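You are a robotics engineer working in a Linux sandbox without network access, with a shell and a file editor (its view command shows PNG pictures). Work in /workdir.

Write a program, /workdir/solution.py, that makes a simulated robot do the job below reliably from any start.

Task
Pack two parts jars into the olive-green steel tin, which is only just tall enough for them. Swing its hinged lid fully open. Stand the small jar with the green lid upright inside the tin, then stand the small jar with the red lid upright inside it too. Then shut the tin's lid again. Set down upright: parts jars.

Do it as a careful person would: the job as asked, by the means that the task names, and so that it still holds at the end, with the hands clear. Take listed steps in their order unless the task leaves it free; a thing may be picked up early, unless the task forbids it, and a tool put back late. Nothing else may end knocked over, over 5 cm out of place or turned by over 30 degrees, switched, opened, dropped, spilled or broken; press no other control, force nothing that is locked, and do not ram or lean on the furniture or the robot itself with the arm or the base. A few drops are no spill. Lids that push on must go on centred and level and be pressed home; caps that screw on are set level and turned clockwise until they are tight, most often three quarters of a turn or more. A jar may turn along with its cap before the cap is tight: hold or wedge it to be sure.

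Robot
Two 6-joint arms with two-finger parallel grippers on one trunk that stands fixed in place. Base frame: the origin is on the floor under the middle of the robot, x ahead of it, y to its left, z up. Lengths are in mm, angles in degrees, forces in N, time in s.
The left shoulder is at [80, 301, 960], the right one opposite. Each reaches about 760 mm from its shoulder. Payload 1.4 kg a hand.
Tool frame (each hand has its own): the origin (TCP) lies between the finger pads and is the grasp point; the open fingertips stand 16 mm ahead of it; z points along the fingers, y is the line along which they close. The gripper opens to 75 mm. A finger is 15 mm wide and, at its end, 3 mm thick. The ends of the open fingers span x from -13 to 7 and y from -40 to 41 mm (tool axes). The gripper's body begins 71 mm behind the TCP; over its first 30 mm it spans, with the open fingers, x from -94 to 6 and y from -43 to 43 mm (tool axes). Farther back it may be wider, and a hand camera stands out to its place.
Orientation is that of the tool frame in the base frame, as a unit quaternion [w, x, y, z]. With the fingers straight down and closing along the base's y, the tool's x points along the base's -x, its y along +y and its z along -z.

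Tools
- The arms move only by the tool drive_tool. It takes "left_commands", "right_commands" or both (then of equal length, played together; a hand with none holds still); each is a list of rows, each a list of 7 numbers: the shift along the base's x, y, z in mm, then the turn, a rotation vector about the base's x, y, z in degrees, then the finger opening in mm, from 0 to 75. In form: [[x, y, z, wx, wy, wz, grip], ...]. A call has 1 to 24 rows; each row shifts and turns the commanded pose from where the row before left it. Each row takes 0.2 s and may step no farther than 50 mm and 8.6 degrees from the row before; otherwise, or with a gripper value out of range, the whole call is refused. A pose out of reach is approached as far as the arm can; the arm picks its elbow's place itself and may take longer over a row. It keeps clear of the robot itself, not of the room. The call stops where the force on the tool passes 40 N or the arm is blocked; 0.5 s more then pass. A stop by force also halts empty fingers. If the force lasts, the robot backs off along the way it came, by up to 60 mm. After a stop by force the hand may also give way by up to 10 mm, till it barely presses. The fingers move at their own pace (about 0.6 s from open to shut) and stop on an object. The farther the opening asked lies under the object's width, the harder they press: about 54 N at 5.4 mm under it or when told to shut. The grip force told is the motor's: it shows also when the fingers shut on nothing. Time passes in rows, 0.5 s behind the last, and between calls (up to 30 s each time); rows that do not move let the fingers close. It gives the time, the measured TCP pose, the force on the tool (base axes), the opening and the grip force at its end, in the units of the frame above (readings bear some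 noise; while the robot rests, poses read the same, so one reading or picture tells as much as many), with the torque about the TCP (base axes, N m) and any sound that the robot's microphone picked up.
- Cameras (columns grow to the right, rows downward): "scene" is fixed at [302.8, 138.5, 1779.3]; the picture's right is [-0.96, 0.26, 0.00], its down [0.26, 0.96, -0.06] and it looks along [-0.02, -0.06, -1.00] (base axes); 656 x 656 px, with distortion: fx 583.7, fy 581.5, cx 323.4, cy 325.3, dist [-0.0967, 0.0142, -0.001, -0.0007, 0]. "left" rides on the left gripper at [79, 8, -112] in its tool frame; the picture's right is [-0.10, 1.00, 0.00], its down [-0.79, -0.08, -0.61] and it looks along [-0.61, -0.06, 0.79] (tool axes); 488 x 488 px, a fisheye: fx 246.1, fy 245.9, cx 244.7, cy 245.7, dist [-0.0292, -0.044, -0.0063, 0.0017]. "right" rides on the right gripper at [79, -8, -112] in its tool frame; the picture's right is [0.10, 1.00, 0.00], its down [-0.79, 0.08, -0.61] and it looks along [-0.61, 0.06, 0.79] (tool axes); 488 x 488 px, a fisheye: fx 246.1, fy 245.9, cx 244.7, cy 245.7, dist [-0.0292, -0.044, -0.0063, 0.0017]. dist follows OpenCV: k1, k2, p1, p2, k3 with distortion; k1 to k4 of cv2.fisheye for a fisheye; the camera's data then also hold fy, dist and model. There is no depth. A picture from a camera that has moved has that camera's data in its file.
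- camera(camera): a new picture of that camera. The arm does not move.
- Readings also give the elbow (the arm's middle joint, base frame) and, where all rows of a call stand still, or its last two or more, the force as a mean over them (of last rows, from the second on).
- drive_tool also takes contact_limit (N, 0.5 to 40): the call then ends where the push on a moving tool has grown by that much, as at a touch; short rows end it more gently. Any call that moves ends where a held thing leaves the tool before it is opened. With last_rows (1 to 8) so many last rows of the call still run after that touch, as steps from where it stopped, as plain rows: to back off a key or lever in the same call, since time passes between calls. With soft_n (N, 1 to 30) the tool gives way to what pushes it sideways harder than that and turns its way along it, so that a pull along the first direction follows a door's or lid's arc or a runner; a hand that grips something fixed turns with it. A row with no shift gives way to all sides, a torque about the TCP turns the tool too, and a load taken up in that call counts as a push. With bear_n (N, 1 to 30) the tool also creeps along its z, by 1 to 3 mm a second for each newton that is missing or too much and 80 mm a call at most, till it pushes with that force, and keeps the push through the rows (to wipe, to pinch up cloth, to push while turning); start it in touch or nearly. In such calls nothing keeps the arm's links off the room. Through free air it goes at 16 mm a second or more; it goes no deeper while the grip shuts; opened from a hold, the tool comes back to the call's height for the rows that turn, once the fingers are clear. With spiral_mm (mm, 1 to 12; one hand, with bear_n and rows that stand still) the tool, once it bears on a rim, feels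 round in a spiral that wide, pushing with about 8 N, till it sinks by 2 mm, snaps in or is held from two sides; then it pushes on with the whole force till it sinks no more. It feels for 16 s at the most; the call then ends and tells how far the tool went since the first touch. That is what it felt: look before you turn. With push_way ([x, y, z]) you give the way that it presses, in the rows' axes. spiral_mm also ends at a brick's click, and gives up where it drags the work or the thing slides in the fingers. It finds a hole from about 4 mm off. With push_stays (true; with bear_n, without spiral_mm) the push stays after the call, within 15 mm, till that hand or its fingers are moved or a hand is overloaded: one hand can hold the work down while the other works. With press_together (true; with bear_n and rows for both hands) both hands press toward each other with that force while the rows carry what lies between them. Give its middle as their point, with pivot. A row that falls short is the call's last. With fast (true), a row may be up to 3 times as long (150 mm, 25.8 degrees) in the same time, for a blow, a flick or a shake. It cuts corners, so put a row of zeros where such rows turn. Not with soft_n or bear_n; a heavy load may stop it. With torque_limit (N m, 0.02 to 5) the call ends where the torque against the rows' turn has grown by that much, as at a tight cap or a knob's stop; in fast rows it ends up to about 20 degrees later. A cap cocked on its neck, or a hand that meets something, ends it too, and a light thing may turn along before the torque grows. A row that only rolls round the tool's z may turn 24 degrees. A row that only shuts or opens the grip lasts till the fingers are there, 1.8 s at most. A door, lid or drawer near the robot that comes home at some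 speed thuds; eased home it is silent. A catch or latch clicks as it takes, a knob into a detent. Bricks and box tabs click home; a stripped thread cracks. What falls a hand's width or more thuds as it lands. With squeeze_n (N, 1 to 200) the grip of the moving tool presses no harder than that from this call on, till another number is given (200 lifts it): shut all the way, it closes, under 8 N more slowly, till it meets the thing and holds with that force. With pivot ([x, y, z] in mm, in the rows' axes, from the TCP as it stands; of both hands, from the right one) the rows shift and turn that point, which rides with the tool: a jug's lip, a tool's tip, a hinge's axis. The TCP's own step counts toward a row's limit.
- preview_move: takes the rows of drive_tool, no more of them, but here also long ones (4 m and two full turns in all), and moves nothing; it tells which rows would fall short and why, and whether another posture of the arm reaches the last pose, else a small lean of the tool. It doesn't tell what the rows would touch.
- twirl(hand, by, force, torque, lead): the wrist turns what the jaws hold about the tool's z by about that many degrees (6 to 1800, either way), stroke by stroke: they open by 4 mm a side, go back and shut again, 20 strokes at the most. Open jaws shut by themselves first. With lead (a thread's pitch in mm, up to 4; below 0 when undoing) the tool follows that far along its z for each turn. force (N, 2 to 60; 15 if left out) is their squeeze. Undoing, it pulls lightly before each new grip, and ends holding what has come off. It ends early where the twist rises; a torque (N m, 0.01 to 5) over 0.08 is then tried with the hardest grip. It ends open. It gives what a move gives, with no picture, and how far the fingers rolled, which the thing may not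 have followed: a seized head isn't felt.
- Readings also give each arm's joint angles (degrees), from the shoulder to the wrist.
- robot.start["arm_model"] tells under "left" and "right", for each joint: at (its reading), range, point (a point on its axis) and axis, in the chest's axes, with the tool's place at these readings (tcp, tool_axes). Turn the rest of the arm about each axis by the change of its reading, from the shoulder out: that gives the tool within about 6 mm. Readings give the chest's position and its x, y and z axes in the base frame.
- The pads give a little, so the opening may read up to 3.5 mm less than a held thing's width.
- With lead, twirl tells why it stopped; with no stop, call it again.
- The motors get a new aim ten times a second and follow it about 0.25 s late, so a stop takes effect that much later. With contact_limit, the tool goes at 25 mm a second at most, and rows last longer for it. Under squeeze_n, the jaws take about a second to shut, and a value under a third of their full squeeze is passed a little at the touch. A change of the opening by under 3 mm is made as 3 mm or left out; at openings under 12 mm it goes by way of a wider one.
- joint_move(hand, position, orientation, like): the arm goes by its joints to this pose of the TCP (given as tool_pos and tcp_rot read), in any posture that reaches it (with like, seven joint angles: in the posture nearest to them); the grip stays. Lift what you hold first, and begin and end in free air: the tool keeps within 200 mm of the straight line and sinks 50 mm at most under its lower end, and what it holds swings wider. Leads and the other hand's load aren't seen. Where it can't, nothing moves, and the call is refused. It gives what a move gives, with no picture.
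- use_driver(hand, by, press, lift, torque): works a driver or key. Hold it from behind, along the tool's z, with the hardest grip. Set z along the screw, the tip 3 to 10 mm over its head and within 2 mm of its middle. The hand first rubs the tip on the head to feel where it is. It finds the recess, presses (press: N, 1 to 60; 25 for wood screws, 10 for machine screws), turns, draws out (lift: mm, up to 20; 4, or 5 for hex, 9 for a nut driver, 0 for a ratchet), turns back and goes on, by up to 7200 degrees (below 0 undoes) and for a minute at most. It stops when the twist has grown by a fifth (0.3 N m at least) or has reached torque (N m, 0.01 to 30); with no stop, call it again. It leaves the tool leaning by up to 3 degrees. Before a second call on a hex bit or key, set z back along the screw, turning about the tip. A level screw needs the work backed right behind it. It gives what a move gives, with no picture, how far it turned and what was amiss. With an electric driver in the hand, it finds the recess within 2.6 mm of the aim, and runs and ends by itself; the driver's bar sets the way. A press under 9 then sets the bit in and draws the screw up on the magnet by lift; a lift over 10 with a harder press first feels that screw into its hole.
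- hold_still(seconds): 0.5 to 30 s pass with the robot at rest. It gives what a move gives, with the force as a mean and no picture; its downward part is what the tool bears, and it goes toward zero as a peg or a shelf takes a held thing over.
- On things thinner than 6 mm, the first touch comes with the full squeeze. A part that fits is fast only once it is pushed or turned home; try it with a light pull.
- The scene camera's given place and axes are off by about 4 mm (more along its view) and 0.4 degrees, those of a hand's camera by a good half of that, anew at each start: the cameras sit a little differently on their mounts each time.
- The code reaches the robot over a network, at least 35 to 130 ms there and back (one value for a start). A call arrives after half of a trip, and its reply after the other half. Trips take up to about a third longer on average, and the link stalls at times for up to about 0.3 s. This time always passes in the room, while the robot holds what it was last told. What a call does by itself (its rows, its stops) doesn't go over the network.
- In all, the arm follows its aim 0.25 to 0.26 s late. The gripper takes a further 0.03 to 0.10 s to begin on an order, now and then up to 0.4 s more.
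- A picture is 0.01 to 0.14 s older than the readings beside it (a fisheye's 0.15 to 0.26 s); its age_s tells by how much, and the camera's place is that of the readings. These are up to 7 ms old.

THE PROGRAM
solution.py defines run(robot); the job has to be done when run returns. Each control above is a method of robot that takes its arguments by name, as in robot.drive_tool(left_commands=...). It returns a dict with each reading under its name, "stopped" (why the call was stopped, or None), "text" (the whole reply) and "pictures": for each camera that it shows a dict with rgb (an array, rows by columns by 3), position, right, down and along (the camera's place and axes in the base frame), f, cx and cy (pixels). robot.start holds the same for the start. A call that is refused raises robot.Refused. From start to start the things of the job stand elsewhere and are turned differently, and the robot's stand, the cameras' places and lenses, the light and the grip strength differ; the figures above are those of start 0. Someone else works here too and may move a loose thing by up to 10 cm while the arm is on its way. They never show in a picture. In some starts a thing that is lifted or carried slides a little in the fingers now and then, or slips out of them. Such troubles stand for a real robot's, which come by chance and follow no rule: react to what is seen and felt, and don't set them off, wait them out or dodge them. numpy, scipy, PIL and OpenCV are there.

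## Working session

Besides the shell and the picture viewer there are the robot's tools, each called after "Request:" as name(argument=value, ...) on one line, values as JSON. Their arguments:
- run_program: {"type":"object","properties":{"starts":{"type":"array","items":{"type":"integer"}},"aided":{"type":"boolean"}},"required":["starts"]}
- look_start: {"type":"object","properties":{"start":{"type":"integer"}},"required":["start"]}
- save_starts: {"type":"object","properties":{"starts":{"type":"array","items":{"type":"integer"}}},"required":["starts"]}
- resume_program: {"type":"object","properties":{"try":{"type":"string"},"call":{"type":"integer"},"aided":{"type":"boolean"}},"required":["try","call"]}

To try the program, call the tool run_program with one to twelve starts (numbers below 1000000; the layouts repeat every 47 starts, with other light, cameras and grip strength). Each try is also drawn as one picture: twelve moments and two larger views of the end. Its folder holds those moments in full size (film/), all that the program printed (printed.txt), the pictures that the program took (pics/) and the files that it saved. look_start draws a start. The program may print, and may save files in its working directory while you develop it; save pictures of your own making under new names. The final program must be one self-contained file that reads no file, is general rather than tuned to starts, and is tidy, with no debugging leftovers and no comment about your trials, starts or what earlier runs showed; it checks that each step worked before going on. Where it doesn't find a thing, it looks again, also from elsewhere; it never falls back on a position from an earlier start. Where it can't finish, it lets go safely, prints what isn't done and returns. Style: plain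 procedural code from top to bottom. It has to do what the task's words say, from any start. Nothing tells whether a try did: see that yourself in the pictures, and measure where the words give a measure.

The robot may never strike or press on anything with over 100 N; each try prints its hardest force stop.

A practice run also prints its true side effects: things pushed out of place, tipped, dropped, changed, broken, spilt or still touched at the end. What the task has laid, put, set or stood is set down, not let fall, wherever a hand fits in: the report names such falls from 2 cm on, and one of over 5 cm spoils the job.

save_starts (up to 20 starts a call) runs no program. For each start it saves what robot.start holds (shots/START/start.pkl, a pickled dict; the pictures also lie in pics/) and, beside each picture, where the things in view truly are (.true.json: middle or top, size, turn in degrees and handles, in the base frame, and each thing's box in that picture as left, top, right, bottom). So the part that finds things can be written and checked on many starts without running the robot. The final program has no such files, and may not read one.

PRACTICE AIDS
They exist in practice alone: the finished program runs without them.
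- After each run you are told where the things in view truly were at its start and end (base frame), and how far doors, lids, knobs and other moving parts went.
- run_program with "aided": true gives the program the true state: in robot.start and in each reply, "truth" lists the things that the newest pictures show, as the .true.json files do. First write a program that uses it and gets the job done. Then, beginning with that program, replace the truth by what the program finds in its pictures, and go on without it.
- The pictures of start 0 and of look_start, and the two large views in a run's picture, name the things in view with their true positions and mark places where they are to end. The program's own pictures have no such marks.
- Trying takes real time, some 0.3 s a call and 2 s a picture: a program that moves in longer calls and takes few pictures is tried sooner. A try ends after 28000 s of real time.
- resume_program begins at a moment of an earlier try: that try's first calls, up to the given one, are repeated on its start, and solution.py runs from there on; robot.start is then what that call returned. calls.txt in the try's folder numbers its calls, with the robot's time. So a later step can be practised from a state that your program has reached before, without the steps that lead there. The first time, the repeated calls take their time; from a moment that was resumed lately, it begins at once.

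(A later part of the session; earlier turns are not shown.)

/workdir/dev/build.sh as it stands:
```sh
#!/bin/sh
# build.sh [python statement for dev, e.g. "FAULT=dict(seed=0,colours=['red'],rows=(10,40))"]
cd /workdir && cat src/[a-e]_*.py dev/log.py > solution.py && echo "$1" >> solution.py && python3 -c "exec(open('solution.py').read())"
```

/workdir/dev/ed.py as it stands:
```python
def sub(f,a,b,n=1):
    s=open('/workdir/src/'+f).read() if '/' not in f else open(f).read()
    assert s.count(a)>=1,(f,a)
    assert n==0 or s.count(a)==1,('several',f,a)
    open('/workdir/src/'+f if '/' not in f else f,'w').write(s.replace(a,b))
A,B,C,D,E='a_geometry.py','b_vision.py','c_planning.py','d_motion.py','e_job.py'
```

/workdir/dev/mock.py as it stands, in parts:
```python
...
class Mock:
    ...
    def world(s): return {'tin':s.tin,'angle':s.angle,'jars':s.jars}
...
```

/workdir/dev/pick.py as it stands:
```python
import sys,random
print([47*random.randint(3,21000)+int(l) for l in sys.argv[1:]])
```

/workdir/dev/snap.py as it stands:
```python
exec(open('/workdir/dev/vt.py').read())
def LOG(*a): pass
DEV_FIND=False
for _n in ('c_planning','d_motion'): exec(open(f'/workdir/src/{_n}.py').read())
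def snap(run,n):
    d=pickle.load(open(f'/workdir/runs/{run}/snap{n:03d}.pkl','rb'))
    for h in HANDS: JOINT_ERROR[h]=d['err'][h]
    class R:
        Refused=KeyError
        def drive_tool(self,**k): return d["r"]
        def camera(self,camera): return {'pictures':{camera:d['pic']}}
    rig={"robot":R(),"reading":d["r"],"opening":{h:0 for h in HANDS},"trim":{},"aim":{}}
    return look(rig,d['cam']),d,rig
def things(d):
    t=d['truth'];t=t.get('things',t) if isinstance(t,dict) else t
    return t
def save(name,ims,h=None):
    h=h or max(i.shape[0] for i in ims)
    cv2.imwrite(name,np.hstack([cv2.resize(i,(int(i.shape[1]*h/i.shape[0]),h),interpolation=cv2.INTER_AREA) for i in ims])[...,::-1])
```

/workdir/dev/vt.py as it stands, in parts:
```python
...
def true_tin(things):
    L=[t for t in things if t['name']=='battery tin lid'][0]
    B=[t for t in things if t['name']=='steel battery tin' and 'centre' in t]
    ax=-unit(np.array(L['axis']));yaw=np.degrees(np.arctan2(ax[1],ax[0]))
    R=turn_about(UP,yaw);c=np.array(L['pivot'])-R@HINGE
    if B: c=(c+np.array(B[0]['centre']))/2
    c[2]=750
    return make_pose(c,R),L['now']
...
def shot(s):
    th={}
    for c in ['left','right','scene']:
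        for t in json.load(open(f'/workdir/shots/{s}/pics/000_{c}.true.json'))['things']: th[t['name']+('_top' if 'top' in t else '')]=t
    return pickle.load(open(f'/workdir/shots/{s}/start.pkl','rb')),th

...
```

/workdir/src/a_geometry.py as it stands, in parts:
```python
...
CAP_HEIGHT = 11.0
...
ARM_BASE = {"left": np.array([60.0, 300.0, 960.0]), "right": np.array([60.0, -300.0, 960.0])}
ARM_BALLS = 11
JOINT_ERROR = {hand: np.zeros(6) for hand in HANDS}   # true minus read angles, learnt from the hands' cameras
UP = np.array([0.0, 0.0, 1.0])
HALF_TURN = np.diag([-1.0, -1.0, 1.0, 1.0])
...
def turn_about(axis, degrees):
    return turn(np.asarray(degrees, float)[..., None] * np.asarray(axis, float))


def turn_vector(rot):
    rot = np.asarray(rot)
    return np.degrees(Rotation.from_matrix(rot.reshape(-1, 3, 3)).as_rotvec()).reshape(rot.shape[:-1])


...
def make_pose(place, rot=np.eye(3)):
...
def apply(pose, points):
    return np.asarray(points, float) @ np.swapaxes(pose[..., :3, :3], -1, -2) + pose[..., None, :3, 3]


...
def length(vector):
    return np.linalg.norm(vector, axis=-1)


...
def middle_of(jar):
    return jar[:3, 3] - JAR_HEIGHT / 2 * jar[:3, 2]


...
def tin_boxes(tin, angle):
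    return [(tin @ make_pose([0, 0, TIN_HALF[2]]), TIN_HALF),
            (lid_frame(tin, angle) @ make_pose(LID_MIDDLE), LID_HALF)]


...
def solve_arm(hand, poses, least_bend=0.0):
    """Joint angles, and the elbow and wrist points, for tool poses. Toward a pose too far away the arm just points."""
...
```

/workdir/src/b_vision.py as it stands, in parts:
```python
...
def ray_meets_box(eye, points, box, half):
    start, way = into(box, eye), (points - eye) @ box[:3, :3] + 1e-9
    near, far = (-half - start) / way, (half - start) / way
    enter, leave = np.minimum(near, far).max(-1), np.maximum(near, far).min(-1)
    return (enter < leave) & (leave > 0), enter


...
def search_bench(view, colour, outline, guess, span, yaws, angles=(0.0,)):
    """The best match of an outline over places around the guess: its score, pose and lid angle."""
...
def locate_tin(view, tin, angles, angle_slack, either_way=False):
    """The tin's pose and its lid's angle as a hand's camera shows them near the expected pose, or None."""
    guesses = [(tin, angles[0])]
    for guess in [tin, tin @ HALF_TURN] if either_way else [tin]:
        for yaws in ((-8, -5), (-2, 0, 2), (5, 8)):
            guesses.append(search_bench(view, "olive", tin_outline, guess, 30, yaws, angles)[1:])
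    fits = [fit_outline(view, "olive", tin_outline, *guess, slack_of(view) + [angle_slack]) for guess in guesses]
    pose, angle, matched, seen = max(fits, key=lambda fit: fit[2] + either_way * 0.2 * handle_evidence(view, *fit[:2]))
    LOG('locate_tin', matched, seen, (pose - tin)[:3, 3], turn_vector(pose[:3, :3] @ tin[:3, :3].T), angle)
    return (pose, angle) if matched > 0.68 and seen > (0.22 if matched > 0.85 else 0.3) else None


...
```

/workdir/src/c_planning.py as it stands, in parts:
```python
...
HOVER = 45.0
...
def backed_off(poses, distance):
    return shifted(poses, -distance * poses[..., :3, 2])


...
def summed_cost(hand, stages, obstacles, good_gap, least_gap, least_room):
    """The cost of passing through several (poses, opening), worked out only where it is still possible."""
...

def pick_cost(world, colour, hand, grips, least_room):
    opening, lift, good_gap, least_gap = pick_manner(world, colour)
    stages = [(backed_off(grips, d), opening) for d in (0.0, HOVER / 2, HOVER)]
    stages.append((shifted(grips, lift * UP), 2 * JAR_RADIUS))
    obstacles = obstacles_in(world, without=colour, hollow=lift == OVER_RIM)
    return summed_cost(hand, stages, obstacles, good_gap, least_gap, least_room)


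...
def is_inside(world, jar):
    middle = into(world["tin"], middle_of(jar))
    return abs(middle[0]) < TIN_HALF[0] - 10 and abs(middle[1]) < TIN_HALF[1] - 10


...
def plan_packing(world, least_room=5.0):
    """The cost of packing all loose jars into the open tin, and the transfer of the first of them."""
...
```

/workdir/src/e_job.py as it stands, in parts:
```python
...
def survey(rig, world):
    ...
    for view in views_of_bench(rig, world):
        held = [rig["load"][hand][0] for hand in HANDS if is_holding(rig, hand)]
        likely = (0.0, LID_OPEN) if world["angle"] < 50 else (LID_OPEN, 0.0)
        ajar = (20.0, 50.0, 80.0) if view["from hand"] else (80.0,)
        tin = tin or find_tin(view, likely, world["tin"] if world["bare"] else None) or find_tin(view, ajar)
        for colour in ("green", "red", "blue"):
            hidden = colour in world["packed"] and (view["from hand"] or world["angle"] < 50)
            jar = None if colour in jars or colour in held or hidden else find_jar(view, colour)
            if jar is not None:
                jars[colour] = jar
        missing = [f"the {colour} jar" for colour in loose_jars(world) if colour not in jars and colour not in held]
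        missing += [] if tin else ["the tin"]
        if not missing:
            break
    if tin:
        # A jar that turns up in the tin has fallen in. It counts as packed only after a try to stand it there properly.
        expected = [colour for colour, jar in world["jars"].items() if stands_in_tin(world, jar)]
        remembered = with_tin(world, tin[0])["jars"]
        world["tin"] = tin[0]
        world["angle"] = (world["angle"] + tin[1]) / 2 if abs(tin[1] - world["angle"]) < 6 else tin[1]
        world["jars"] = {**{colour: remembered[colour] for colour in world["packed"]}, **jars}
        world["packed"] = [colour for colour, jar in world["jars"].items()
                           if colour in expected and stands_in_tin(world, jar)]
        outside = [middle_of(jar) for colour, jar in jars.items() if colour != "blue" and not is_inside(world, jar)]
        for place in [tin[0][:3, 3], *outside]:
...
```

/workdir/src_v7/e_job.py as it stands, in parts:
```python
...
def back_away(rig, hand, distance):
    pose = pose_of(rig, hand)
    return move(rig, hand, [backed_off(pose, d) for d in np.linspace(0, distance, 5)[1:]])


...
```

```bash
cd /workdir && python3 - <<'EOF'
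exec(open('/workdir/dev/ed.py').read())
sub(B, """        for yaws in ((-8, -5), (-2, 0, 2), (5, 8)):
            guesses.append(search_bench(view, "olive", tin_outline, guess, 30, yaws, angles)[1:])
""", """        for span, yaws in ((30, (-8, -5)), (30, (-2, 0, 2)), (30, (5, 8)), (48, (-12, -6, 0, 6, 12))):
            guesses.append(search_bench(view, "olive", tin_outline, guess, span, yaws, angles)[1:])
""")
sub(A, """ARM_BALLS = 11
""", """ARM_BALLS = 11
HAND_CAMERA = np.array([79.0, 0.0, -112.0])
""")
sub(C, """def pick_cost(world, colour, hand, grips, least_room):
""", """def hides_jar(world, jar, grips):
    \"\"\"Whether the tin would hide a side of the jar's lid from the camera of a hand that hovers before each grip.\"\"\"
    eyes = apply(backed_off(grips, HOVER), [HAND_CAMERA])
    sides = jar[:3, 3] - CAP_HEIGHT * jar[:3, 2] + np.array([[-30.0], [30.0]]) * grips[..., None, :3, 1]
    hits = [ray_meets_box(eyes, sides, *box) for box in tin_boxes(world["tin"], world["angle"])]
    return np.any([hit & (at < 1) for hit, at in hits], (0, -1)) & (not is_inside(world, jar))


def pick_cost(world, colour, hand, grips, least_room):
""")
sub(C, """    return summed_cost(hand, stages, obstacles, good_gap, least_gap, least_room)
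""", """    cost = summed_cost(hand, stages, obstacles, good_gap, least_gap, least_room)
    return cost + 0.9 * hides_jar(world, world["jars"][colour], grips)
""")
sub(E, """        if jar is not None:
            yaw = turn_vector(jar[:3, :3] @ known[:3, :3].T)[2]
            world["jars"][colour] = jar = make_pose(jar[:3, 3], turn_about(UP, yaw) @ known[:3, :3])
            grip = jar @ np.linalg.inv(known) @ grip
        moved = jar is not None and length((jar - known)[:3, 3]) > 28
        if jar is None or moved and np.isinf(pick_cost(world, colour, hand, grip[None], 2.5)):
            back_away(rig, hand, 70 - distance)
            return False
""", """        off = np.inf if jar is None else length((jar - known)[:3, 3])
        found = off < (70 if distance == 65 else 12)
        if found:
            yaw = turn_vector(jar[:3, :3] @ known[:3, :3].T)[2]
            world["jars"][colour] = jar = make_pose(jar[:3, 3], turn_about(UP, yaw) @ known[:3, :3])
            grip = jar @ np.linalg.inv(known) @ grip
        if not found or off > 28 and np.isinf(pick_cost(world, colour, hand, grip[None], 2.5)):
            back_away(rig, hand, 70 - distance)
            return False
""")
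EOF
dev/build.sh; cat > /tmp/t1.py <<'EOF'
exec(open('/workdir/dev/snap.py').read())
exec(open('/workdir/src/e_job.py').read())
import time
JOINT_ERROR['left']=np.array([-0.1,0.3,0.4,0.5,3.,2.7])
w={'tin':make_pose([543.1,13.6,750],turn_about(UP,-16.6)),'angle':101.7,'jars':{'green':make_pose([677.1,-34.7,808]),'red':make_pose([436.9,207.4,808]),'blue':make_pose([769.2,-98.3,808])},'packed':[],'bare':[]}
t=time.time();c,tr=plan_packing(w);print(c,tr[0],tr[1],solve_arm(tr[1],tr[2])[0].round(),hides_jar(w,w['jars']['green'],tr[2]),time.time()-t)
v,d,rig=snap('033_start783453',4)
tin=make_pose([495.2-2,13.5-6,750],turn_about(UP,-36.7+1))
r=locate_tin(v,tin@make_pose([-5,-6,0]),[90,82,74,98],8.0);print((r[0]-tin)[:3,3],r[1])
EOF
python3 /tmp/t1.py; grep -c "" /tmp/m1.txt /tmp/m2.txt; grep -h "BAD\|CRASH\|Error" /tmp/m1.txt /tmp/m2.txt | cut -c1-200
```

```text
1.9812556113438267 1.8435538126839528 right [24. 71. 47. 12. -3.  2.] False 0.5935418605804443
[23.5 19.8  0.4] 73.45446464015232
/tmp/m1.txt:21
/tmp/m2.txt:23
301 21 BAD t69 cpu40 p1 g1 drop green h197 out lying @63 [] Not done, as no hand can take the green jar into the tin: the green jar does not stand in the tin, the red jar does not stand in the tin, th
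```

```bash
cd /workdir && python3 - <<'EOF'
exec(open('/workdir/dev/ed.py').read())
sub(C, """    \"\"\"Whether the tin would hide a side of the jar's lid from the camera of a hand that hovers before each grip.\"\"\"
    eyes = apply(backed_off(grips, HOVER), [HAND_CAMERA])
    sides = jar[:3, 3] - CAP_HEIGHT * jar[:3, 2] + np.array([[-30.0], [30.0]]) * grips[..., None, :3, 1]
""", """    \"\"\"Whether the tin would hide a side of the jar from the camera of a hand that is nearing each grip.\"\"\"
    eyes = apply(backed_off(grips, 32.0), [HAND_CAMERA])
    sides = middle_of(jar) + np.array([[-28.0], [28.0]]) * grips[..., None, :3, 1]
""")
EOF
python3 /tmp/t1.py; cat > /tmp/t2.py <<'EOF'
exec(open('/workdir/dev/snap.py').read())
real=hides_jar
for s in range(40):
    st,th=shot(s); tin,_=true_tin(list(th.values()))
    jars={}
    for c,n in (('green','M5 parts jar'),('red','M3 parts jar'),('blue','M2 parts jar')):
        t=th.get(n) or th.get(c+' jar lid')
        if t: jars[c]=make_pose([*t['centre'][:2],808])
    if 'green' not in jars or 'red' not in jars: continue
    w={'tin':tin,'angle':99.,'jars':jars,'packed':[],'bare':[]}
    hides_jar=lambda *a:0.
    c0,t0=plan_packing(w)
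    hides_jar=real
    c1,t1=plan_packing(w)
    if abs(c0-c1)>1e-6 and np.isfinite(c0): print(s,round(c0,2),round(c1,2),real(w,jars['green'],t0[2]),real(w,jars['green'],t1[2]))
EOF
timeout 500 python3 /tmp/t2.py
```

```text
2.2089378235824135 2.0712360249225394 right [22. 71. 47. 12.  6. -5.] False 0.44364476203918457
[23.5 19.8  0.4] 73.45446464015232
```

```bash
cd /workdir && dev/build.sh; python3 dev/pick.py 20 22 24 26 27 28 29 30 31 33 36 37 38 39 10
```

```text
[955812, 203438, 808377, 249126, 560596, 763167, 956291, 845560, 674293, 876489, 437371, 636511, 424354, 432063, 948141]
```

Request:
run_program(starts=[783453,600158,170438,813776,414230])

```text
start 783453: the program ran to its end; ended at 235 s after 134 calls; force stops 0; side effects: none; picture: runs/034_start783453/film.png
truly, at the start (base frame, mm): battery tin lid middle [497.0, 5.0, 814.0], turned to -0.0 degrees (shut 0.0, open 100.0); M5 parts jar middle [682.0, -39.0, 777.0], turned -45.0 degrees; M3 parts jar middle [442.0, 202.0, 777.0], turned -45.0 degrees; red jar lid middle [442.0, 202.0, 802.0], turned -45.0 degrees; steel battery tin middle [501.0, 10.0, 781.0], turned -37.0 degrees; circuit board middle [421.0, 392.0, 756.0], turned -53.0 degrees; parts dish middle [483.0, 344.0, 762.0], turned -45.0 degrees; radio throttle stick middle [571.0, 297.0, 811.0], turned to -25.0 degrees (shut -25.0, open 25.0); circuit board middle [368.0, 445.0, 756.0], turned -39.0 degrees; radio yaw gimbal middle [580.0, 305.0, 788.0], turned to 0.0 degrees (shut -25.0, open 25.0); radio power button middle [610.0, 270.0, 792.0], slid to -0.0 (shut 0.0, open 2.0); radio controller middle [614.0, 275.0, 774.0], turned -45.0 degrees; radio pitch stick middle [645.0, 240.0, 814.0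], turned to -0.0 degrees (shut -25.0, open 25.0); radio roll gimbal middle [645.0, 240.0, 788.0], turned to 0.0 degrees (shut -25.0, open 25.0)
truly, at the end (base frame, mm): battery tin lid middle [498.0, 2.0, 814.0], turned to -0.0 degrees (shut 0.0, open 100.0); steel battery tin top [501.0, 6.0, 752.0], turned -37.0 degrees; circuit board middle [368.0, 445.0, 756.0], turned -39.0 degrees; soldering iron middle [384.0, 624.0, 790.0], turned 45.0 degrees; circuit board middle [421.0, 392.0, 756.0], turned -53.0 degrees; solder wire tube middle [455.0, 537.0, 757.0], turned 25.0 degrees; iron stand middle [375.0, 615.0, 775.0], turned -45.0 degrees; soldering iron cord middle [214.0, 647.0, 756.0]; parts dish middle [483.0, 344.0, 762.0], turned -45.0 degrees; nail brush middle [520.0, 499.0, 767.0], turned 35.0 degrees; radio throttle stick middle [571.0, 297.0, 811.0], turned to -25.0 degrees (shut -25.0, open 25.0); insulating tape middle [573.0, 431.0, 759.0], turned -45.0 degrees; brass wool middle [513.0, 633.0, 769.0], slid to -0.0 (shut 0.0, open 7.0); radio yaw gimbal middle [580.0, 305.0, 788.0], turned to 0.0 degrees (shut -25.0, open 25.0); brass wool tip cleaner middle [513.0, 633.0, 761.0], turned -45.0 degrees; radio power button middle [610.0, 270.0, 792.0], slid to -0.0 (shut 0.0, open 2.0)
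truly, parts that move: battery tin lid turns from 0 (shut) to 100 (open) degrees: -0 at the start, -0 to 99.2 on the way, -0 at the end; radio throttle stick turns from -25 (shut) to 25 (open) degrees: -25 at the start, -25 to -25 on the way, -25 at the end; radio yaw gimbal turns from -25 (shut) to 25 (open) degrees: 0 at the start, 0 to 0 on the way, 0 at the end; radio power button slides from 0 (shut) to 2 (open) mm: -0 at the start, -0 to -0 on the way, -0 at the end; radio pitch stick turns from -25 (shut) to 25 (open) degrees: -0 at the start, -0 to -0 on the way, -0 at the end; radio roll gimbal turns from -25 (shut) to 25 (open) degrees: 0 at the start, 0 to 0 on the way, 0 at the end; soldering station switch turns from -20 (shut) to 20 (open) degrees: -20 at the start, -20 to -20 on the way, -20 at the end; brass wool slides from 0 (shut) to 7 (open) mm: -0 at the start, -0 to -0 on the way, -0 at the end
Done: both jars stand in the tin and its lid is shut.

start 600158: the program ran to its end; ended at 196 s after 106 calls; force stops 0; side effects: none; picture: runs/034_start600158/film.png
truly, at the start (base frame, mm): battery tin lid middle [338.0, 101.0, 814.0], turned to -0.0 degrees (shut 0.0, open 100.0); M5 parts jar middle [521.0, -12.0, 777.0], turned -45.0 degrees; M3 parts jar middle [281.0, 228.0, 777.0], turned -45.0 degrees; red jar lid middle [281.0, 228.0, 802.0], turned -45.0 degrees; steel battery tin middle [341.0, 106.0, 781.0], turned -32.0 degrees; circuit board middle [456.0, 357.0, 756.0], turned -53.0 degrees; circuit board middle [403.0, 410.0, 756.0], turned -39.0 degrees; green jar lid middle [521.0, -12.0, 802.0], turned -45.0 degrees; parts dish middle [518.0, 309.0, 762.0], turned -45.0 degrees; radio throttle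 stick middle [607.0, 262.0, 811.0], turned to -25.0 degrees (shut -25.0, open 25.0); radio yaw gimbal middle [615.0, 270.0, 788.0], turned to 0.0 degrees (shut -25.0, open 25.0); solder wire tube middle [490.0, 501.0, 757.0], turned 25.0 degrees; radio power button middle [645.0, 235.0, 792.0], slid to -0.0 (shut 0.0, open 2.0); blue jar lid middle [613.0, -76.0, 802.0], turned -45.0 degrees; nail brush middle [555.0, 463.0, 767.0], turned 35.0 degrees; radio controller middle [649.0, 239.0, 774.0], turned -45.0 degrees
truly, at the end (base frame, mm): battery tin lid middle [340.0, 103.0, 814.0], turned to -0.0 degrees (shut 0.0, open 100.0); circuit board middle [403.0, 410.0, 756.0], turned -39.0 degrees; soldering iron middle [419.0, 588.0, 790.0], turned 45.0 degrees; soldering iron cord middle [249.0, 612.0, 756.0]; iron stand middle [410.0, 580.0, 775.0], turned -45.0 degrees; circuit board middle [456.0, 357.0, 756.0], turned -53.0 degrees; solder wire tube middle [490.0, 501.0, 757.0], turned 25.0 degrees; nail brush middle [555.0, 463.0, 767.0], turned 35.0 degrees; parts dish middle [518.0, 309.0, 762.0], turned -45.0 degrees; brass wool middle [548.0, 598.0, 769.0], slid to -0.0 (shut 0.0, open 7.0); steel battery tin middle [343.0, 108.0, 781.0], turned -32.0 degrees; brass wool tip cleaner middle [548.0, 598.0, 761.0], turned -45.0 degrees; soldering station middle [410.0, 764.0, 785.0], turned -45.0 degrees; insulating tape middle [608.0, 396.0, 759.0], turned -45.0 degrees; radio throttle stick middle [607.0, 262.0, 811.0], turned to -25.0 degrees (shut -25.0, open 25.0); radio arm switch middle [630.0, 302.0, 803.0], turned to -20.0 degrees (shut -20.0, open 20.0)
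truly, parts that move: battery tin lid turns from 0 (shut) to 100 (open) degrees: -0 at the start, -0 to 100 on the way, -0 at the end; radio throttle stick turns from -25 (shut) to 25 (open) degrees: -25 at the start, -25 to -25 on the way, -25 at the end; radio yaw gimbal turns from -25 (shut) to 25 (open) degrees: 0 at the start, 0 to 0 on the way, 0 at the end; radio power button slides from 0 (shut) to 2 (open) mm: -0 at the start, -0 to -0 on the way, -0 at the end; soldering station switch turns from -20 (shut) to 20 (open) degrees: -20 at the start, -20 to -20 on the way, -20 at the end; soldering temperature dial turns from -125 (shut) to 125 (open) degrees: -125 at the start, -125 to -125 on the way, -125 at the end; brass wool slides from 0 (shut) to 7 (open) mm: -0 at the start, -0 to -0 on the way, -0 at the end; radio pitch stick turns from -25 (shut) to 25 (open) degrees: -0 at the start, -0 to -0 on the way, -0 at the end
Done: both jars stand in the tin and its lid is shut.

start 170438: the program ran to its end; ended at 296 s after 154 calls; force stops 0; side effects: none; picture: runs/034_start170438/film.png
truly, at the start (base frame, mm): battery tin lid middle [362.0, 71.0, 814.0], turned to -0.0 degrees (shut 0.0, open 100.0); M5 parts jar middle [459.0, -20.0, 777.0], turned -45.0 degrees; M3 parts jar middle [218.0, 220.0, 777.0], turned -45.0 degrees; red jar lid middle [218.0, 220.0, 802.0], turned -45.0 degrees; steel battery tin middle [367.0, 69.0, 781.0], turned -111.0 degrees; green jar lid middle [459.0, -20.0, 802.0], turned -45.0 degrees; circuit board middle [385.0, 357.0, 756.0], turned -53.0 degrees; parts dish middle [447.0, 309.0, 762.0], turned -45.0 degrees; circuit board middle [332.0, 410.0, 756.0], turned -39.0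 degrees; blue jar lid middle [551.0, -84.0, 802.0], turned -45.0 degrees; radio yaw gimbal middle [544.0, 270.0, 788.0], turned to 0.0 degrees (shut -25.0, open 25.0); M2 parts jar middle [551.0, -84.0, 777.0], turned -45.0 degrees; radio controller middle [579.0, 240.0, 774.0], turned -45.0 degrees; radio roll gimbal middle [609.0, 205.0, 788.0], turned to 0.0 degrees (shut -25.0, open 25.0); insulating tape middle [537.0, 396.0, 759.0], turned -45.0 degrees; solder wire tube middle [419.0, 501.0, 757.0], turned 25.0 degrees
truly, at the end (base frame, mm): battery tin lid middle [366.0, 72.0, 814.0], turned to -0.0 degrees (shut 0.0, open 100.0); circuit board middle [332.0, 410.0, 756.0], turned -39.0 degrees; circuit board middle [385.0, 357.0, 756.0], turned -53.0 degrees; solder wire tube middle [419.0, 501.0, 757.0], turned 25.0 degrees; iron stand middle [339.0, 580.0, 775.0], turned -45.0 degrees; soldering iron cord middle [178.0, 612.0, 756.0]; nail brush middle [484.0, 463.0, 767.0], turned 35.0 degrees; parts dish middle [447.0, 309.0, 762.0], turned -45.0 degrees; insulating tape middle [537.0, 396.0, 759.0], turned -45.0 degrees; radio throttle stick middle [536.0, 262.0, 811.0], turned to -25.0 degrees (shut -25.0, open 25.0); radio yaw gimbal middle [544.0, 270.0, 788.0], turned to 0.0 degrees (shut -25.0, open 25.0); soldering station middle [339.0, 764.0, 785.0], turned -45.0 degrees; radio power button middle [574.0, 235.0, 792.0], slid to -0.0 (shut 0.0, open 2.0); radio controller middle [579.0, 240.0, 774.0], turned -45.0 degrees; broken propeller piece middle [630.0, 410.0, 753.0], turned -15.0 degrees
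truly, parts that move: battery tin lid turns from 0 (shut) to 100 (open) degrees: -0 at the start, -0 to 98 on the way, -0 at the end; radio yaw gimbal turns from -25 (shut) to 25 (open) degrees: 0 at the start, 0 to 0 on the way, 0 at the end; radio roll gimbal turns from -25 (shut) to 25 (open) degrees: 0 at the start, 0 to 0 on the way, 0 at the end; soldering station switch turns from -20 (shut) to 20 (open) degrees: -20 at the start, -20 to -20 on the way, -20 at the end; brass wool slides from 0 (shut) to 7 (open) mm: -0 at the start, -0 to -0 on the way, -0 at the end; soldering temperature dial turns from -125 (shut) to 125 (open) degrees: -125 at the start, -125 to -125 on the way, -125 at the end; radio throttle stick turns from -25 (shut) to 25 (open) degrees: -25 at the start, -25 to -25 on the way, -25 at the end; radio power button slides from 0 (shut) to 2 (open) mm: -0 at the start, -0 to -0 on the way, -0 at the end
Done: both jars stand in the tin and its lid is shut.

start 813776: the program ran to its end; ended at 205 s after 117 calls; force stops 0; side effects: none; picture: runs/034_start813776/film.png
truly, at the start (base frame, mm): battery tin lid middle [431.0, 16.0, 814.0], turned to -0.0 degrees (shut 0.0, open 100.0); M5 parts jar middle [639.0, -83.0, 777.0], turned -45.0 degrees; M3 parts jar middle [398.0, 158.0, 777.0], turned -45.0 degrees; red jar lid middle [398.0, 158.0, 802.0], turned -45.0 degrees; steel battery tin middle [434.0, 11.0, 781.0], turned -151.0 degrees; green jar lid middle [639.0, -83.0, 802.0], turned -45.0 degrees; parts dish middle [483.0, 344.0, 762.0], turned -45.0 degrees; circuit board middle [421.0, 392.0, 756.0], turned -53.0 degrees; radio throttle stick middle [571.0, 297.0, 811.0], turned to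 -25.0 degrees (shut -25.0, open 25.0); radio yaw gimbal middle [580.0, 305.0, 788.0], turned to 0.0 degrees (shut -25.0, open 25.0)
truly, at the end (base frame, mm): battery tin lid middle [431.0, 11.0, 814.0], turned to -0.0 degrees (shut 0.0, open 100.0); M5 parts jar middle [395.0, 2.0, 779.0], turned -32.0 degrees; steel battery tin top [434.0, 6.0, 752.0], turned -152.0 degrees; M3 parts jar middle [454.0, 28.0, 779.0], turned 99.0 degrees; circuit board middle [368.0, 445.0, 756.0], turned -39.0 degrees; soldering iron middle [384.0, 624.0, 790.0], turned 45.0 degrees; circuit board middle [421.0, 392.0, 756.0], turned -53.0 degrees; solder wire tube middle [455.0, 537.0, 757.0], turned 25.0 degrees; iron stand middle [375.0, 615.0, 775.0], turned -45.0 degrees; soldering iron cord middle [214.0, 647.0, 756.0]; parts dish middle [483.0, 344.0, 762.0], turned -45.0 degrees; nail brush middle [520.0, 499.0, 767.0], turned 35.0 degrees; soldering station switch middle [376.0, 755.0, 833.0], turned to -20.0 degrees (shut -20.0, open 20.0); radio throttle stick middle [571.0, 297.0, 811.0], turned to -25.0 degrees (shut -25.0, open 25.0); brass wool middle [513.0, 633.0, 769.0], slid to -0.0 (shut 0.0, open 7.0); insulating tape middle [573.0, 431.0, 759.0], turned -45.0 degrees
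truly, parts that move: battery tin lid turns from 0 (shut) to 100 (open) degrees: -0 at the start, -0 to 97.3 on the way, -0 at the end; radio throttle stick turns from -25 (shut) to 25 (open) degrees: -25 at the start, -25 to -25 on the way, -25 at the end; radio yaw gimbal turns from -25 (shut) to 25 (open) degrees: 0 at the start, 0 to 0 on the way, 0 at the end; brass wool slides from 0 (shut) to 7 (open) mm: -0 at the start, -0 to -0 on the way, -0 at the end; radio arm switch turns from -20 (shut) to 20 (open) degrees: -20 at the start, -20 to -20 on the way, -20 at the end; radio pitch stick turns from -25 (shut) to 25 (open) degrees: -0 at the start, -0 to -0 on the way, -0 at the end; radio power button slides from 0 (shut) to 2 (open) mm: -0 at the start, -0 to -0 on the way, -0 at the end; radio roll gimbal turns from -25 (shut) to 25 (open) degrees: 0 at the start, 0 to 0 on the way, 0 at the end
Done: both jars stand in the tin and its lid is shut.

start 414230: the program ran to its end; ended at 223 s after 120 calls; force stops 0; side effects: spare nut1 tipped; spare nut3 tipped; picture: runs/034_start414230/film.png
truly, at the start (base frame, mm): battery tin lid middle [431.0, 3.0, 814.0], turned to -0.0 degrees (shut 0.0, open 100.0); M5 parts jar middle [519.0, -80.0, 777.0], turned -45.0 degrees; M3 parts jar middle [279.0, 160.0, 777.0], turned -45.0 degrees; red jar lid middle [279.0, 160.0, 802.0], turned -45.0 degrees; steel battery tin middle [426.0, -1.0, 781.0], turned 124.0 degrees; green jar lid middle [519.0, -80.0, 802.0], turned -45.0 degrees; parts dish middle [412.0, 345.0, 762.0], turned -45.0 degrees; radio yaw gimbal middle [509.0, 306.0, 788.0], turned to 0.0 degrees (shut -25.0, open 25.0); circuit board middle [350.0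, 393.0, 756.0], turned -53.0 degrees; radio controller middle [543.0, 275.0, 774.0], turned -45.0 degrees; blue jar lid middle [611.0, -144.0, 802.0], turned -45.0 degrees; radio roll gimbal middle [574.0, 241.0, 788.0], turned to 0.0 degrees (shut -25.0, open 25.0); M2 parts jar middle [611.0, -144.0, 777.0], turned -45.0 degrees; circuit board middle [297.0, 446.0, 756.0], turned -39.0 degrees; battery checker middle [612.0, 117.0, 766.0], turned 45.0 degrees
truly, at the end (base frame, mm): battery tin lid middle [424.0, -7.0, 814.0], turned to -0.0 degrees (shut 0.0, open 100.0); steel battery tin top [420.0, -10.0, 752.0], turned 123.0 degrees; radio controller middle [543.0, 275.0, 774.0], turned -45.0 degrees; radio pitch stick middle [574.0, 241.0, 814.0], turned to -0.0 degrees (shut -25.0, open 25.0); radio roll gimbal middle [574.0, 241.0, 788.0], turned to 0.0 degrees (shut -25.0, open 25.0); radio beeper switch middle [606.0, 255.0, 803.0], turned to -20.0 degrees (shut -20.0, open 20.0)
truly, parts that move: battery tin lid turns from 0 (shut) to 100 (open) degrees: -0 at the start, -0 to 97.2 on the way, -0 at the end; radio yaw gimbal turns from -25 (shut) to 25 (open) degrees: 0 at the start, 0 to 0 on the way, 0 at the end; radio roll gimbal turns from -25 (shut) to 25 (open) degrees: 0 at the start, 0 to 0 on the way, 0 at the end; brass wool slides from 0 (shut) to 7 (open) mm: -0 at the start, -0 to -0 on the way, -0 at the end; radio pitch stick turns from -25 (shut) to 25 (open) degrees: -0 at the start, -0 to -0 on the way, -0 at the end; radio power button slides from 0 (shut) to 2 (open) mm: -0 at the start, -0 to -0 on the way, -0 at the end; radio throttle stick turns from -25 (shut) to 25 (open) degrees: -25 at the start, -25 to -25 on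 the way, -25 at the end; radio beeper switch turns from -20 (shut) to 20 (open) degrees: -20 at the start, -20 to -20 on the way, -20 at the end
Done: both jars stand in the tin and its lid is shut.
```

```bash
cd /workdir; grep -v "SNAP" runs/034_start414230/log.txt | cut -c1-170 | sed -n 1,48p; ls runs/034_start414230 | grep -v snap | tr '\n' ' '; grep -l -i "nut" shots/*/pics/*.true.json shots/*/*.true.json 2>/dev/null | head -3
```

```text
   0.0 travel left 1.00 79.27 79.27 79.75 [[ 266. 116. 1012.] [ 317. 274. 1016.] [ 271. 426. 1017.] [ 260. 440. 1017.]]
   4.8 travel right 1.00 78.44 78.44 79.75 [[ 273. -97. 1013.] [ 326. -268. 1017.] [ 272. -426. 1017.] [ 260. -440. 1017.]]
   9.7 survey () ([427.9 -4. ] 124.61 -0.03) {green:[521. -85.3 808. ] red:[277.1 157.8 808. ] blue:[ 614.1 -149.2 808. ]} ()
   9.7 tin place 0.87
   9.7 travel left 1.00 79.77 53.27 56.76 [[ 280. 434. 1017.] [ 428. 297. 983.] [ 450. 50. 909.] [ 441. 21. 899.]]
  20.3 locate_tin 0.94 0.87 [ 3.8 -8.8 1. ] [ 0.3 -2.3 -1.5] 0.26
  20.3 calibrate left [ 0.4 0. 0.3 1. -0.8 -1.1]
  26.5 locate_tin 0.96 0.81 [ 0.2 -0.6 0.2] [-0. -0.2 0.3] 0.25
  35.4 pinch True 5.70 [ 0.5 0. -0.8]
  43.5 locate_tin 0.99 0.76 [-6.7 -7.5 2.9] [-2. 1.1 -1. ] 85.11
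  48.4 led True 5.90 [1.7 0.3 2.8]
  53.7 locate_tin 0.97 0.95 [-1.6 -2.6 1.3] [ 0.2 0.6 -0.3] 97.69
  53.7 travel left 1.00 13.94 13.94 79.75 [[ 315. -100. 983.] [ 386. 296. 1035.] [ 372. 347. 1068.] [ 260. 440. 1017.]]
  62.2 survey () ([421.1 -11. ] 124.04 97.73) {green:[521. -85.3 808. ] red:[277.1 157.7 808. ] blue:[ 614.1 -149.3 808. ]} ()
  62.2 NOTE transfer green right 0.32 stand_in_tin 20.00
  62.2 travel right 1.00 79.73 30.57 31.02 [[ 279. -436. 1015.] [ 439. -321. 968.] [ 504. -96. 872.] [ 501. -69. 859.]]
  69.7 locate_jar green 1.00 1.00 [-0. 14.5 -0. ] [ 1. -0.2 -0. ]
  75.1 locate_jar green 1.00 1.00 [-0.2 -4.3 -0. ] [ 1.8 -0.1 -0. ]
  84.7 grip True 45.50 55.40 [ 0.3 -0.1 -2. ]
  86.5 travel right 1.00 10.21 10.21 19.87 [[ 520. -121. 907.] [ 497. -28. 944.] [ 405. 15. 929.] [ 409. 22. 880.]]
  95.5 locate_jar green 0.86 1.00 [ 0.5 -1.4 2.1] [-1.1 -0.6 0. ]
  95.5 locate_tin 1.00 0.64 [-7.9 16.3 3. ] [ 3.7 1.4 -2.5] 97.69
  95.5 calibrate right [ 0.1 0.2 0.3 1.1 -2.8 -2.3]
  95.5 release 0.45
 106.9 lowered True 42.50 [ 0.1 -0.1 -4. ] (-0.40 -0.10 0.50)
 113.1 locate_jar green 1.00 1.00 [3.4 3.2 2.4] [ 0.1 0.1 -0. ]
 113.1 travel right 1.00 17.81 17.81 79.75 [[ 436. -65. 1053.] [ 442. -264. 1070.] [ 312. -362. 1040.] [ 260. -440. 1017.]]
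 121.5 survey () ([420.7 -10.4] 123.71 97.24) {green:[409.2 25.3 808. ] red:[277.1 157.8 808. ] blue:[ 614.1 -149.2 808. ]} (green)
 121.5 NOTE transfer red right 0.09 stand_in_tin 15.00
 121.5 travel right 1.00 79.70 39.60 41.85 [[ 284. -430. 1065.] [ 426. -202. 1036.] [ 297. 115. 923.] [ 264. 142. 861.]]
 130.8 locate_jar red 1.00 1.00 [-3.3 4.4 2.1] [ 1.5 -0.1 0. ]
 134.9 locate_jar red 1.00 1.00 [-0.4 -0.2 0.3] [ 1.7 -0.1 0. ]
 146.6 grip True 44.70 54.90 [-0.2 0.5 1.5]
 148.4 travel right 1.00 19.89 16.47 16.47 [[293. 127. 921.] [384. 44. 969.] [421. 9. 979.] [444. -31. 880.]]
 154.2 locate_jar red 1.00 1.00 [ 0.9 -1.4 -1.1] [ 0.9 1.8 -0. ]
 154.2 locate_tin 0.99 0.60 [-0.4 -1.3 1. ] [ 0.8 -0.5 -0.3] 97.87
 154.2 calibrate right [ 0.2 0.3 0.3 1.3 -3. -2.3]
 154.2 release 0.08
 165.3 lowered True 44.70 [ 0.3 -0.3 -2.9] (-1.20 0.00 1.70)
 171.4 locate_jar red 1.00 1.00 [ 1.5 1.8 -0. ] [ 0. -0.3 -0. ]
 171.4 travel right 1.00 24.49 24.49 79.75 [[ 439. -101. 1010.] [ 392. -335. 1026.] [ 377. -406. 998.] [ 260. -440. 1017.]]
 179.8 survey () ([421. -10.9] 123.99 96.90) {green:[409.2 25.3 808. ] red:[445.3 -31.9 808. ] blue:[ 614.1 -149.2 808. ]} (green red)
 179.8 travel left 1.00 79.68 13.96 13.96 [[ 320. 378. 1047.] [ 404. 222. 1050.] [ 356. -59. 1020.] [ 287. -78. 918.]]
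 189.4 locate_tin 0.93 0.90 [-4.4 -8.2 4.3] [-1.2 0.6 -0.6] 97.13
 189.4 calibrate left [ 0.9 0.3 0.3 0.9 -1. -0.8]
 195.3 locate_tin 0.96 0.88 [1.2 1.1 0.8] [-0.5 -0.3 0.4] 97.55
 201.7 pinch True 5.90 [0. 0.5 0. ]
 212.8 led True 5.70 [-0.6 -1.7 1.3]
calls.txt film film.png log.txt pics printed.txt solution.py 
```

View /workdir/runs/034_start414230/film.png

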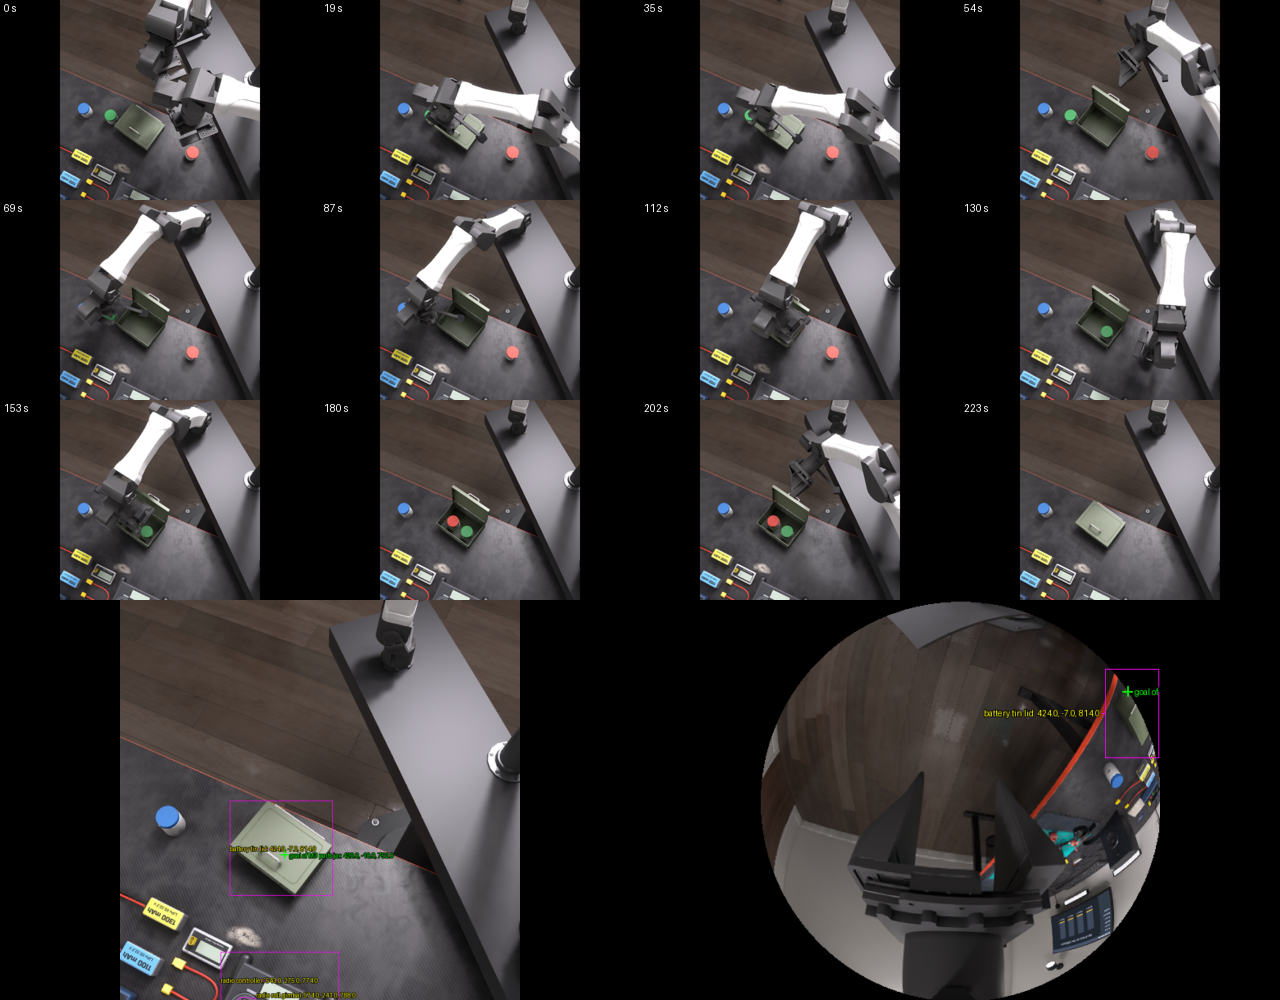

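```bash
cd /workdir && sed -n 33,68p runs/034_start414230/calls.txt | awk '{printf "%s:%s:%s ", $1,$2,substr($4,1,3)}'; cat > solution.py <<'EOF'
def run(robot):
    r = robot.start
    print(r["t"], r["right_tool_pos"], r["right_width"], r["right_gripper_force"], r["right_force"])
EOF
```

```text
33:69.9:cam 34:72.1:dri 35:73.2:dri 36:74.2:dri 37:75.1:dri 38:75.3:cam 39:77.1:dri 40:78.7:dri 41:80.1:dri 42:82.2:dri 43:83.4:dri 44:84.7:dri 45:86.5:dri 46:92.1:dri 47:94.7:dri 48:95.5:dri 49:95.7:cam 50:97.9:dri 51:98.9:dri 52:99.9:dri 53:102.0:dri 54:103.0:dri 55:104.8:dri 56:106.9:dri 57:107.9:dri 58:109.3:dri 59:112.2:dri 60:113.1:dri 61:113.2:cam 62:119.0:dri 63:121.5:dri 64:121.8:cam 65:127.9:dri 66:130.0:dri 67:130.8:dri 68:130.9:cam 
```

Request:
resume_program(try="runs/034_start414230", call=45)

```text
start 414230: the program ran to its end; ended at 87 s after 0 calls; force stops 0; side effects: screw jar3 is still touched; screw jar3/cap is still touched; picture: runs/035_start414230/film.png
truly, at the start (base frame, mm): battery tin lid middle [431.0, 3.0, 814.0], turned to -0.0 degrees (shut 0.0, open 100.0); M5 parts jar middle [519.0, -80.0, 777.0], turned -45.0 degrees; M3 parts jar middle [279.0, 160.0, 777.0], turned -45.0 degrees; red jar lid middle [279.0, 160.0, 802.0], turned -45.0 degrees; steel battery tin middle [426.0, -1.0, 781.0], turned 124.0 degrees; green jar lid middle [519.0, -80.0, 802.0], turned -45.0 degrees; parts dish middle [412.0, 345.0, 762.0], turned -45.0 degrees; radio yaw gimbal middle [509.0, 306.0, 788.0], turned to 0.0 degrees (shut -25.0, open 25.0); circuit board middle [350.0, 393.0, 756.0], turned -53.0 degrees; radio controller middle [543.0, 275.0, 774.0], turned -45.0 degrees; blue jar lid middle [611.0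, -144.0, 802.0], turned -45.0 degrees; radio roll gimbal middle [574.0, 241.0, 788.0], turned to 0.0 degrees (shut -25.0, open 25.0); M2 parts jar middle [611.0, -144.0, 777.0], turned -45.0 degrees; circuit board middle [297.0, 446.0, 756.0], turned -39.0 degrees; battery checker middle [612.0, 117.0, 766.0], turned 45.0 degrees
truly, at the end (base frame, mm): battery tin lid middle [365.0, -44.0, 876.0], turned to 97.1 degrees (shut 0.0, open 100.0); M5 parts jar middle [519.0, -80.0, 794.0], turned -46.0 degrees; steel battery tin top [419.0, -8.0, 752.0], turned 124.0 degrees; M3 parts jar middle [279.0, 160.0, 777.0], turned -45.0 degrees; green jar lid middle [519.0, -80.0, 820.0], turned -46.0 degrees; blue jar lid middle [611.0, -144.0, 802.0], turned -45.0 degrees; M2 parts jar middle [611.0, -144.0, 777.0], turned -45.0 degrees; steel battery tin middle [419.0, -8.0, 781.0], turned 124.0 degrees; yellow battery middle [668.0, 32.0, 768.0], turned -45.0 degrees; battery checker middle [612.0, 117.0, 766.0], turned 45.0 degrees; yellow battery black lead middle [739.0, -41.0, 758.0]; yellow battery red lead middle [743.0, -35.0, 762.0]; circuit board middle [297.0, 446.0, 756.0], turned -39.0 degrees; charge lead plug middle [671.0, 125.0, 754.0], turned -135.0 degrees; circuit board middle [350.0, 393.0, 756.0], turned -53.0 degrees; blue battery middle [732.0, 96.0, 766.0], turned -45.0 degrees
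truly, parts that move: battery tin lid turns from 0 (shut) to 100 (open) degrees: -0 at the start, -0 to 97.1 on the way, 97.1 at the end; radio yaw gimbal turns from -25 (shut) to 25 (open) degrees: 0 at the start, 0 to 0 on the way, 0 at the end; radio roll gimbal turns from -25 (shut) to 25 (open) degrees: 0 at the start, 0 to 0 on the way, 0 at the end; brass wool slides from 0 (shut) to 7 (open) mm: -0 at the start, -0 to -0 on the way, -0 at the end
86.5 [517.6, -73.7, 813.8] 45.5 54.5 [-0.1, 0.3, -2.4]
```

Request:
resume_program(try="runs/034_start414230", call=55)

```text
start 414230: the program ran to its end; ended at 105 s after 0 calls; force stops 0; side effects: spare nut1 tipped; spare nut3 tipped; screw jar3 is still touched; screw jar3/cap is still touched; picture: runs/036_start414230/film.png
truly, at the start (base frame, mm): battery tin lid middle [431.0, 3.0, 814.0], turned to -0.0 degrees (shut 0.0, open 100.0); M5 parts jar middle [519.0, -80.0, 777.0], turned -45.0 degrees; M3 parts jar middle [279.0, 160.0, 777.0], turned -45.0 degrees; red jar lid middle [279.0, 160.0, 802.0], turned -45.0 degrees; steel battery tin middle [426.0, -1.0, 781.0], turned 124.0 degrees; green jar lid middle [519.0, -80.0, 802.0], turned -45.0 degrees; parts dish middle [412.0, 345.0, 762.0], turned -45.0 degrees; radio yaw gimbal middle [509.0, 306.0, 788.0], turned to 0.0 degrees (shut -25.0, open 25.0); circuit board middle [350.0, 393.0, 756.0], turned -53.0 degrees; radio controller middle [543.0, 275.0, 774.0], turned -45.0 degrees; blue jar lid middle [611.0, -144.0, 802.0], turned -45.0 degrees; radio roll gimbal middle [574.0, 241.0, 788.0], turned to 0.0 degrees (shut -25.0, open 25.0); M2 parts jar middle [611.0, -144.0, 777.0], turned -45.0 degrees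; circuit board middle [297.0, 446.0, 756.0], turned -39.0 degrees; battery checker middle [612.0, 117.0, 766.0], turned 45.0 degrees
truly, at the end (base frame, mm): battery tin lid middle [365.0, -44.0, 876.0], turned to 97.1 degrees (shut 0.0, open 100.0); M5 parts jar middle [407.0, 29.0, 795.0], turned 101.0 degrees; steel battery tin top [419.0, -8.0, 752.0], turned 124.0 degrees; M3 parts jar middle [279.0, 160.0, 777.0], turned -45.0 degrees; green jar lid middle [408.0, 29.0, 821.0], turned 101.0 degrees; steel battery tin middle [419.0, -8.0, 781.0], turned 124.0 degrees; red jar lid middle [279.0, 160.0, 802.0], turned -45.0 degrees; battery checker middle [612.0, 117.0, 766.0], turned 45.0 degrees; circuit board middle [297.0, 446.0, 756.0], turned -39.0 degrees; yellow battery middle [668.0, 32.0, 768.0], turned -45.0 degrees; blue jar lid middle [611.0, -144.0, 802.0], turned -45.0 degrees; M2 parts jar middle [611.0, -144.0, 777.0], turned -45.0 degrees; radio pitch stick middle [574.0, 241.0, 814.0], turned to -0.0 degrees (shut -25.0, open 25.0); radio roll gimbal middle [574.0, 241.0, 788.0], turned to 0.0 degrees (shut -25.0, open 25.0); radio controller middle [543.0, 275.0, 774.0], turned -45.0 degrees; radio power button middle [539.0, 270.0, 792.0], slid to -0.0 (shut 0.0, open 2.0)
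truly, parts that move: battery tin lid turns from 0 (shut) to 100 (open) degrees: -0 at the start, -0 to 97.1 on the way, 97.1 at the end; radio yaw gimbal turns from -25 (shut) to 25 (open) degrees: 0 at the start, 0 to 0 on the way, 0 at the end; radio roll gimbal turns from -25 (shut) to 25 (open) degrees: 0 at the start, 0 to 0 on the way, 0 at the end; radio pitch stick turns from -25 (shut) to 25 (open) degrees: -0 at the start, -0 to -0 on the way, -0 at the end; radio power button slides from 0 (shut) to 2 (open) mm: -0 at the start, -0 to -0 on the way, -0 at the end
104.9 [403.8, 34.1, 815.3] 42.9 55.5 [0.1, 0.4, 1.4]
```

```bash
cd /workdir && python3 - <<'EOF'
import pickle,glob,re
for n in range(6,11):
    d=pickle.load(open(f'/workdir/runs/034_start414230/snap{n:03d}.pkl','rb'));r=d['r']
    print(n,d['cam'],r['t'],r['right_width'],r['right_gripper_force'])
print()
for f in sorted(glob.glob('runs/03[0-4]*/log.txt')):
    t=open(f).read()
    g=re.findall(r' grip True ([\d.]+) ([\d.]+)',t); l=re.findall(r' lowered \w+ ([\d.]+)',t)
    print(f[5:20],[(a[0],a[1][:2],b) for a,b in zip(g,l)])
EOF
```

```text
6 scene 62.2 75.0 0.0
7 right 69.7 75.0 0.0
8 right 75.1 75.0 0.1
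9 right 95.5 42.9 56.2
10 right 113.1 54.6 0.1

030_start32/log [('43.60', '54', '43.20'), ('43.60', '55', '43.60')]
030_start732656 [('43.70', '52', '42.90'), ('43.70', '52', '43.70')]
032_start222829 [('43.60', '50', '43.50'), ('43.20', '50', '43.20')]
032_start349076 [('43.50', '55', '43.50'), ('43.60', '54', '43.60')]
032_start355558 [('44.40', '49', '44.40'), ('44.90', '50', '44.90')]
032_start68314/ [('44.10', '50', '44.10'), ('44.50', '50', '44.50')]
032_start750689 [('44.80', '49', '44.80'), ('44.80', '48', '44.80')]
032_start923039 [('44.80', '53', '44.80'), ('44.40', '52', '44.10')]
033_start103072 [('44.40', '49', '44.40'), ('44.40', '48', '44.40')]
033_start461364 [('43.80', '50', '43.80'), ('43.80', '51', '43.80')]
033_start591080 [('44.40', '54', '44.00'), ('44.00', '53', '44.00')]
033_start677176 [('44.00', '51', '44.00'), ('43.40', '52', '43.40')]
033_start697303 [('44.00', '56', '44.00'), ('44.70', '58', '44.70')]
033_start738374 [('44.60', '52', '42.50'), ('44.60', '51', '44.60')]
033_start783453 [('42.90', '57', '42.60'), ('44.10', '55', '44.10')]
033_start936394 [('43.40', '57', '43.40'), ('44.20', '57', '44.20')]
034_start170438 [('43.20', '57', '43.20'), ('43.60', '57', '43.60')]
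034_start414230 [('45.50', '55', '42.50'), ('44.70', '54', '44.70')]
034_start600158 [('44.70', '56', '44.70'), ('44.90', '57', '44.90')]
034_start783453 [('42.90', '57', '42.90'), ('44.50', '56', '44.10')]
034_start813776 [('44.20', '49', '44.00'), ('43.50', '49', '43.20')]
```

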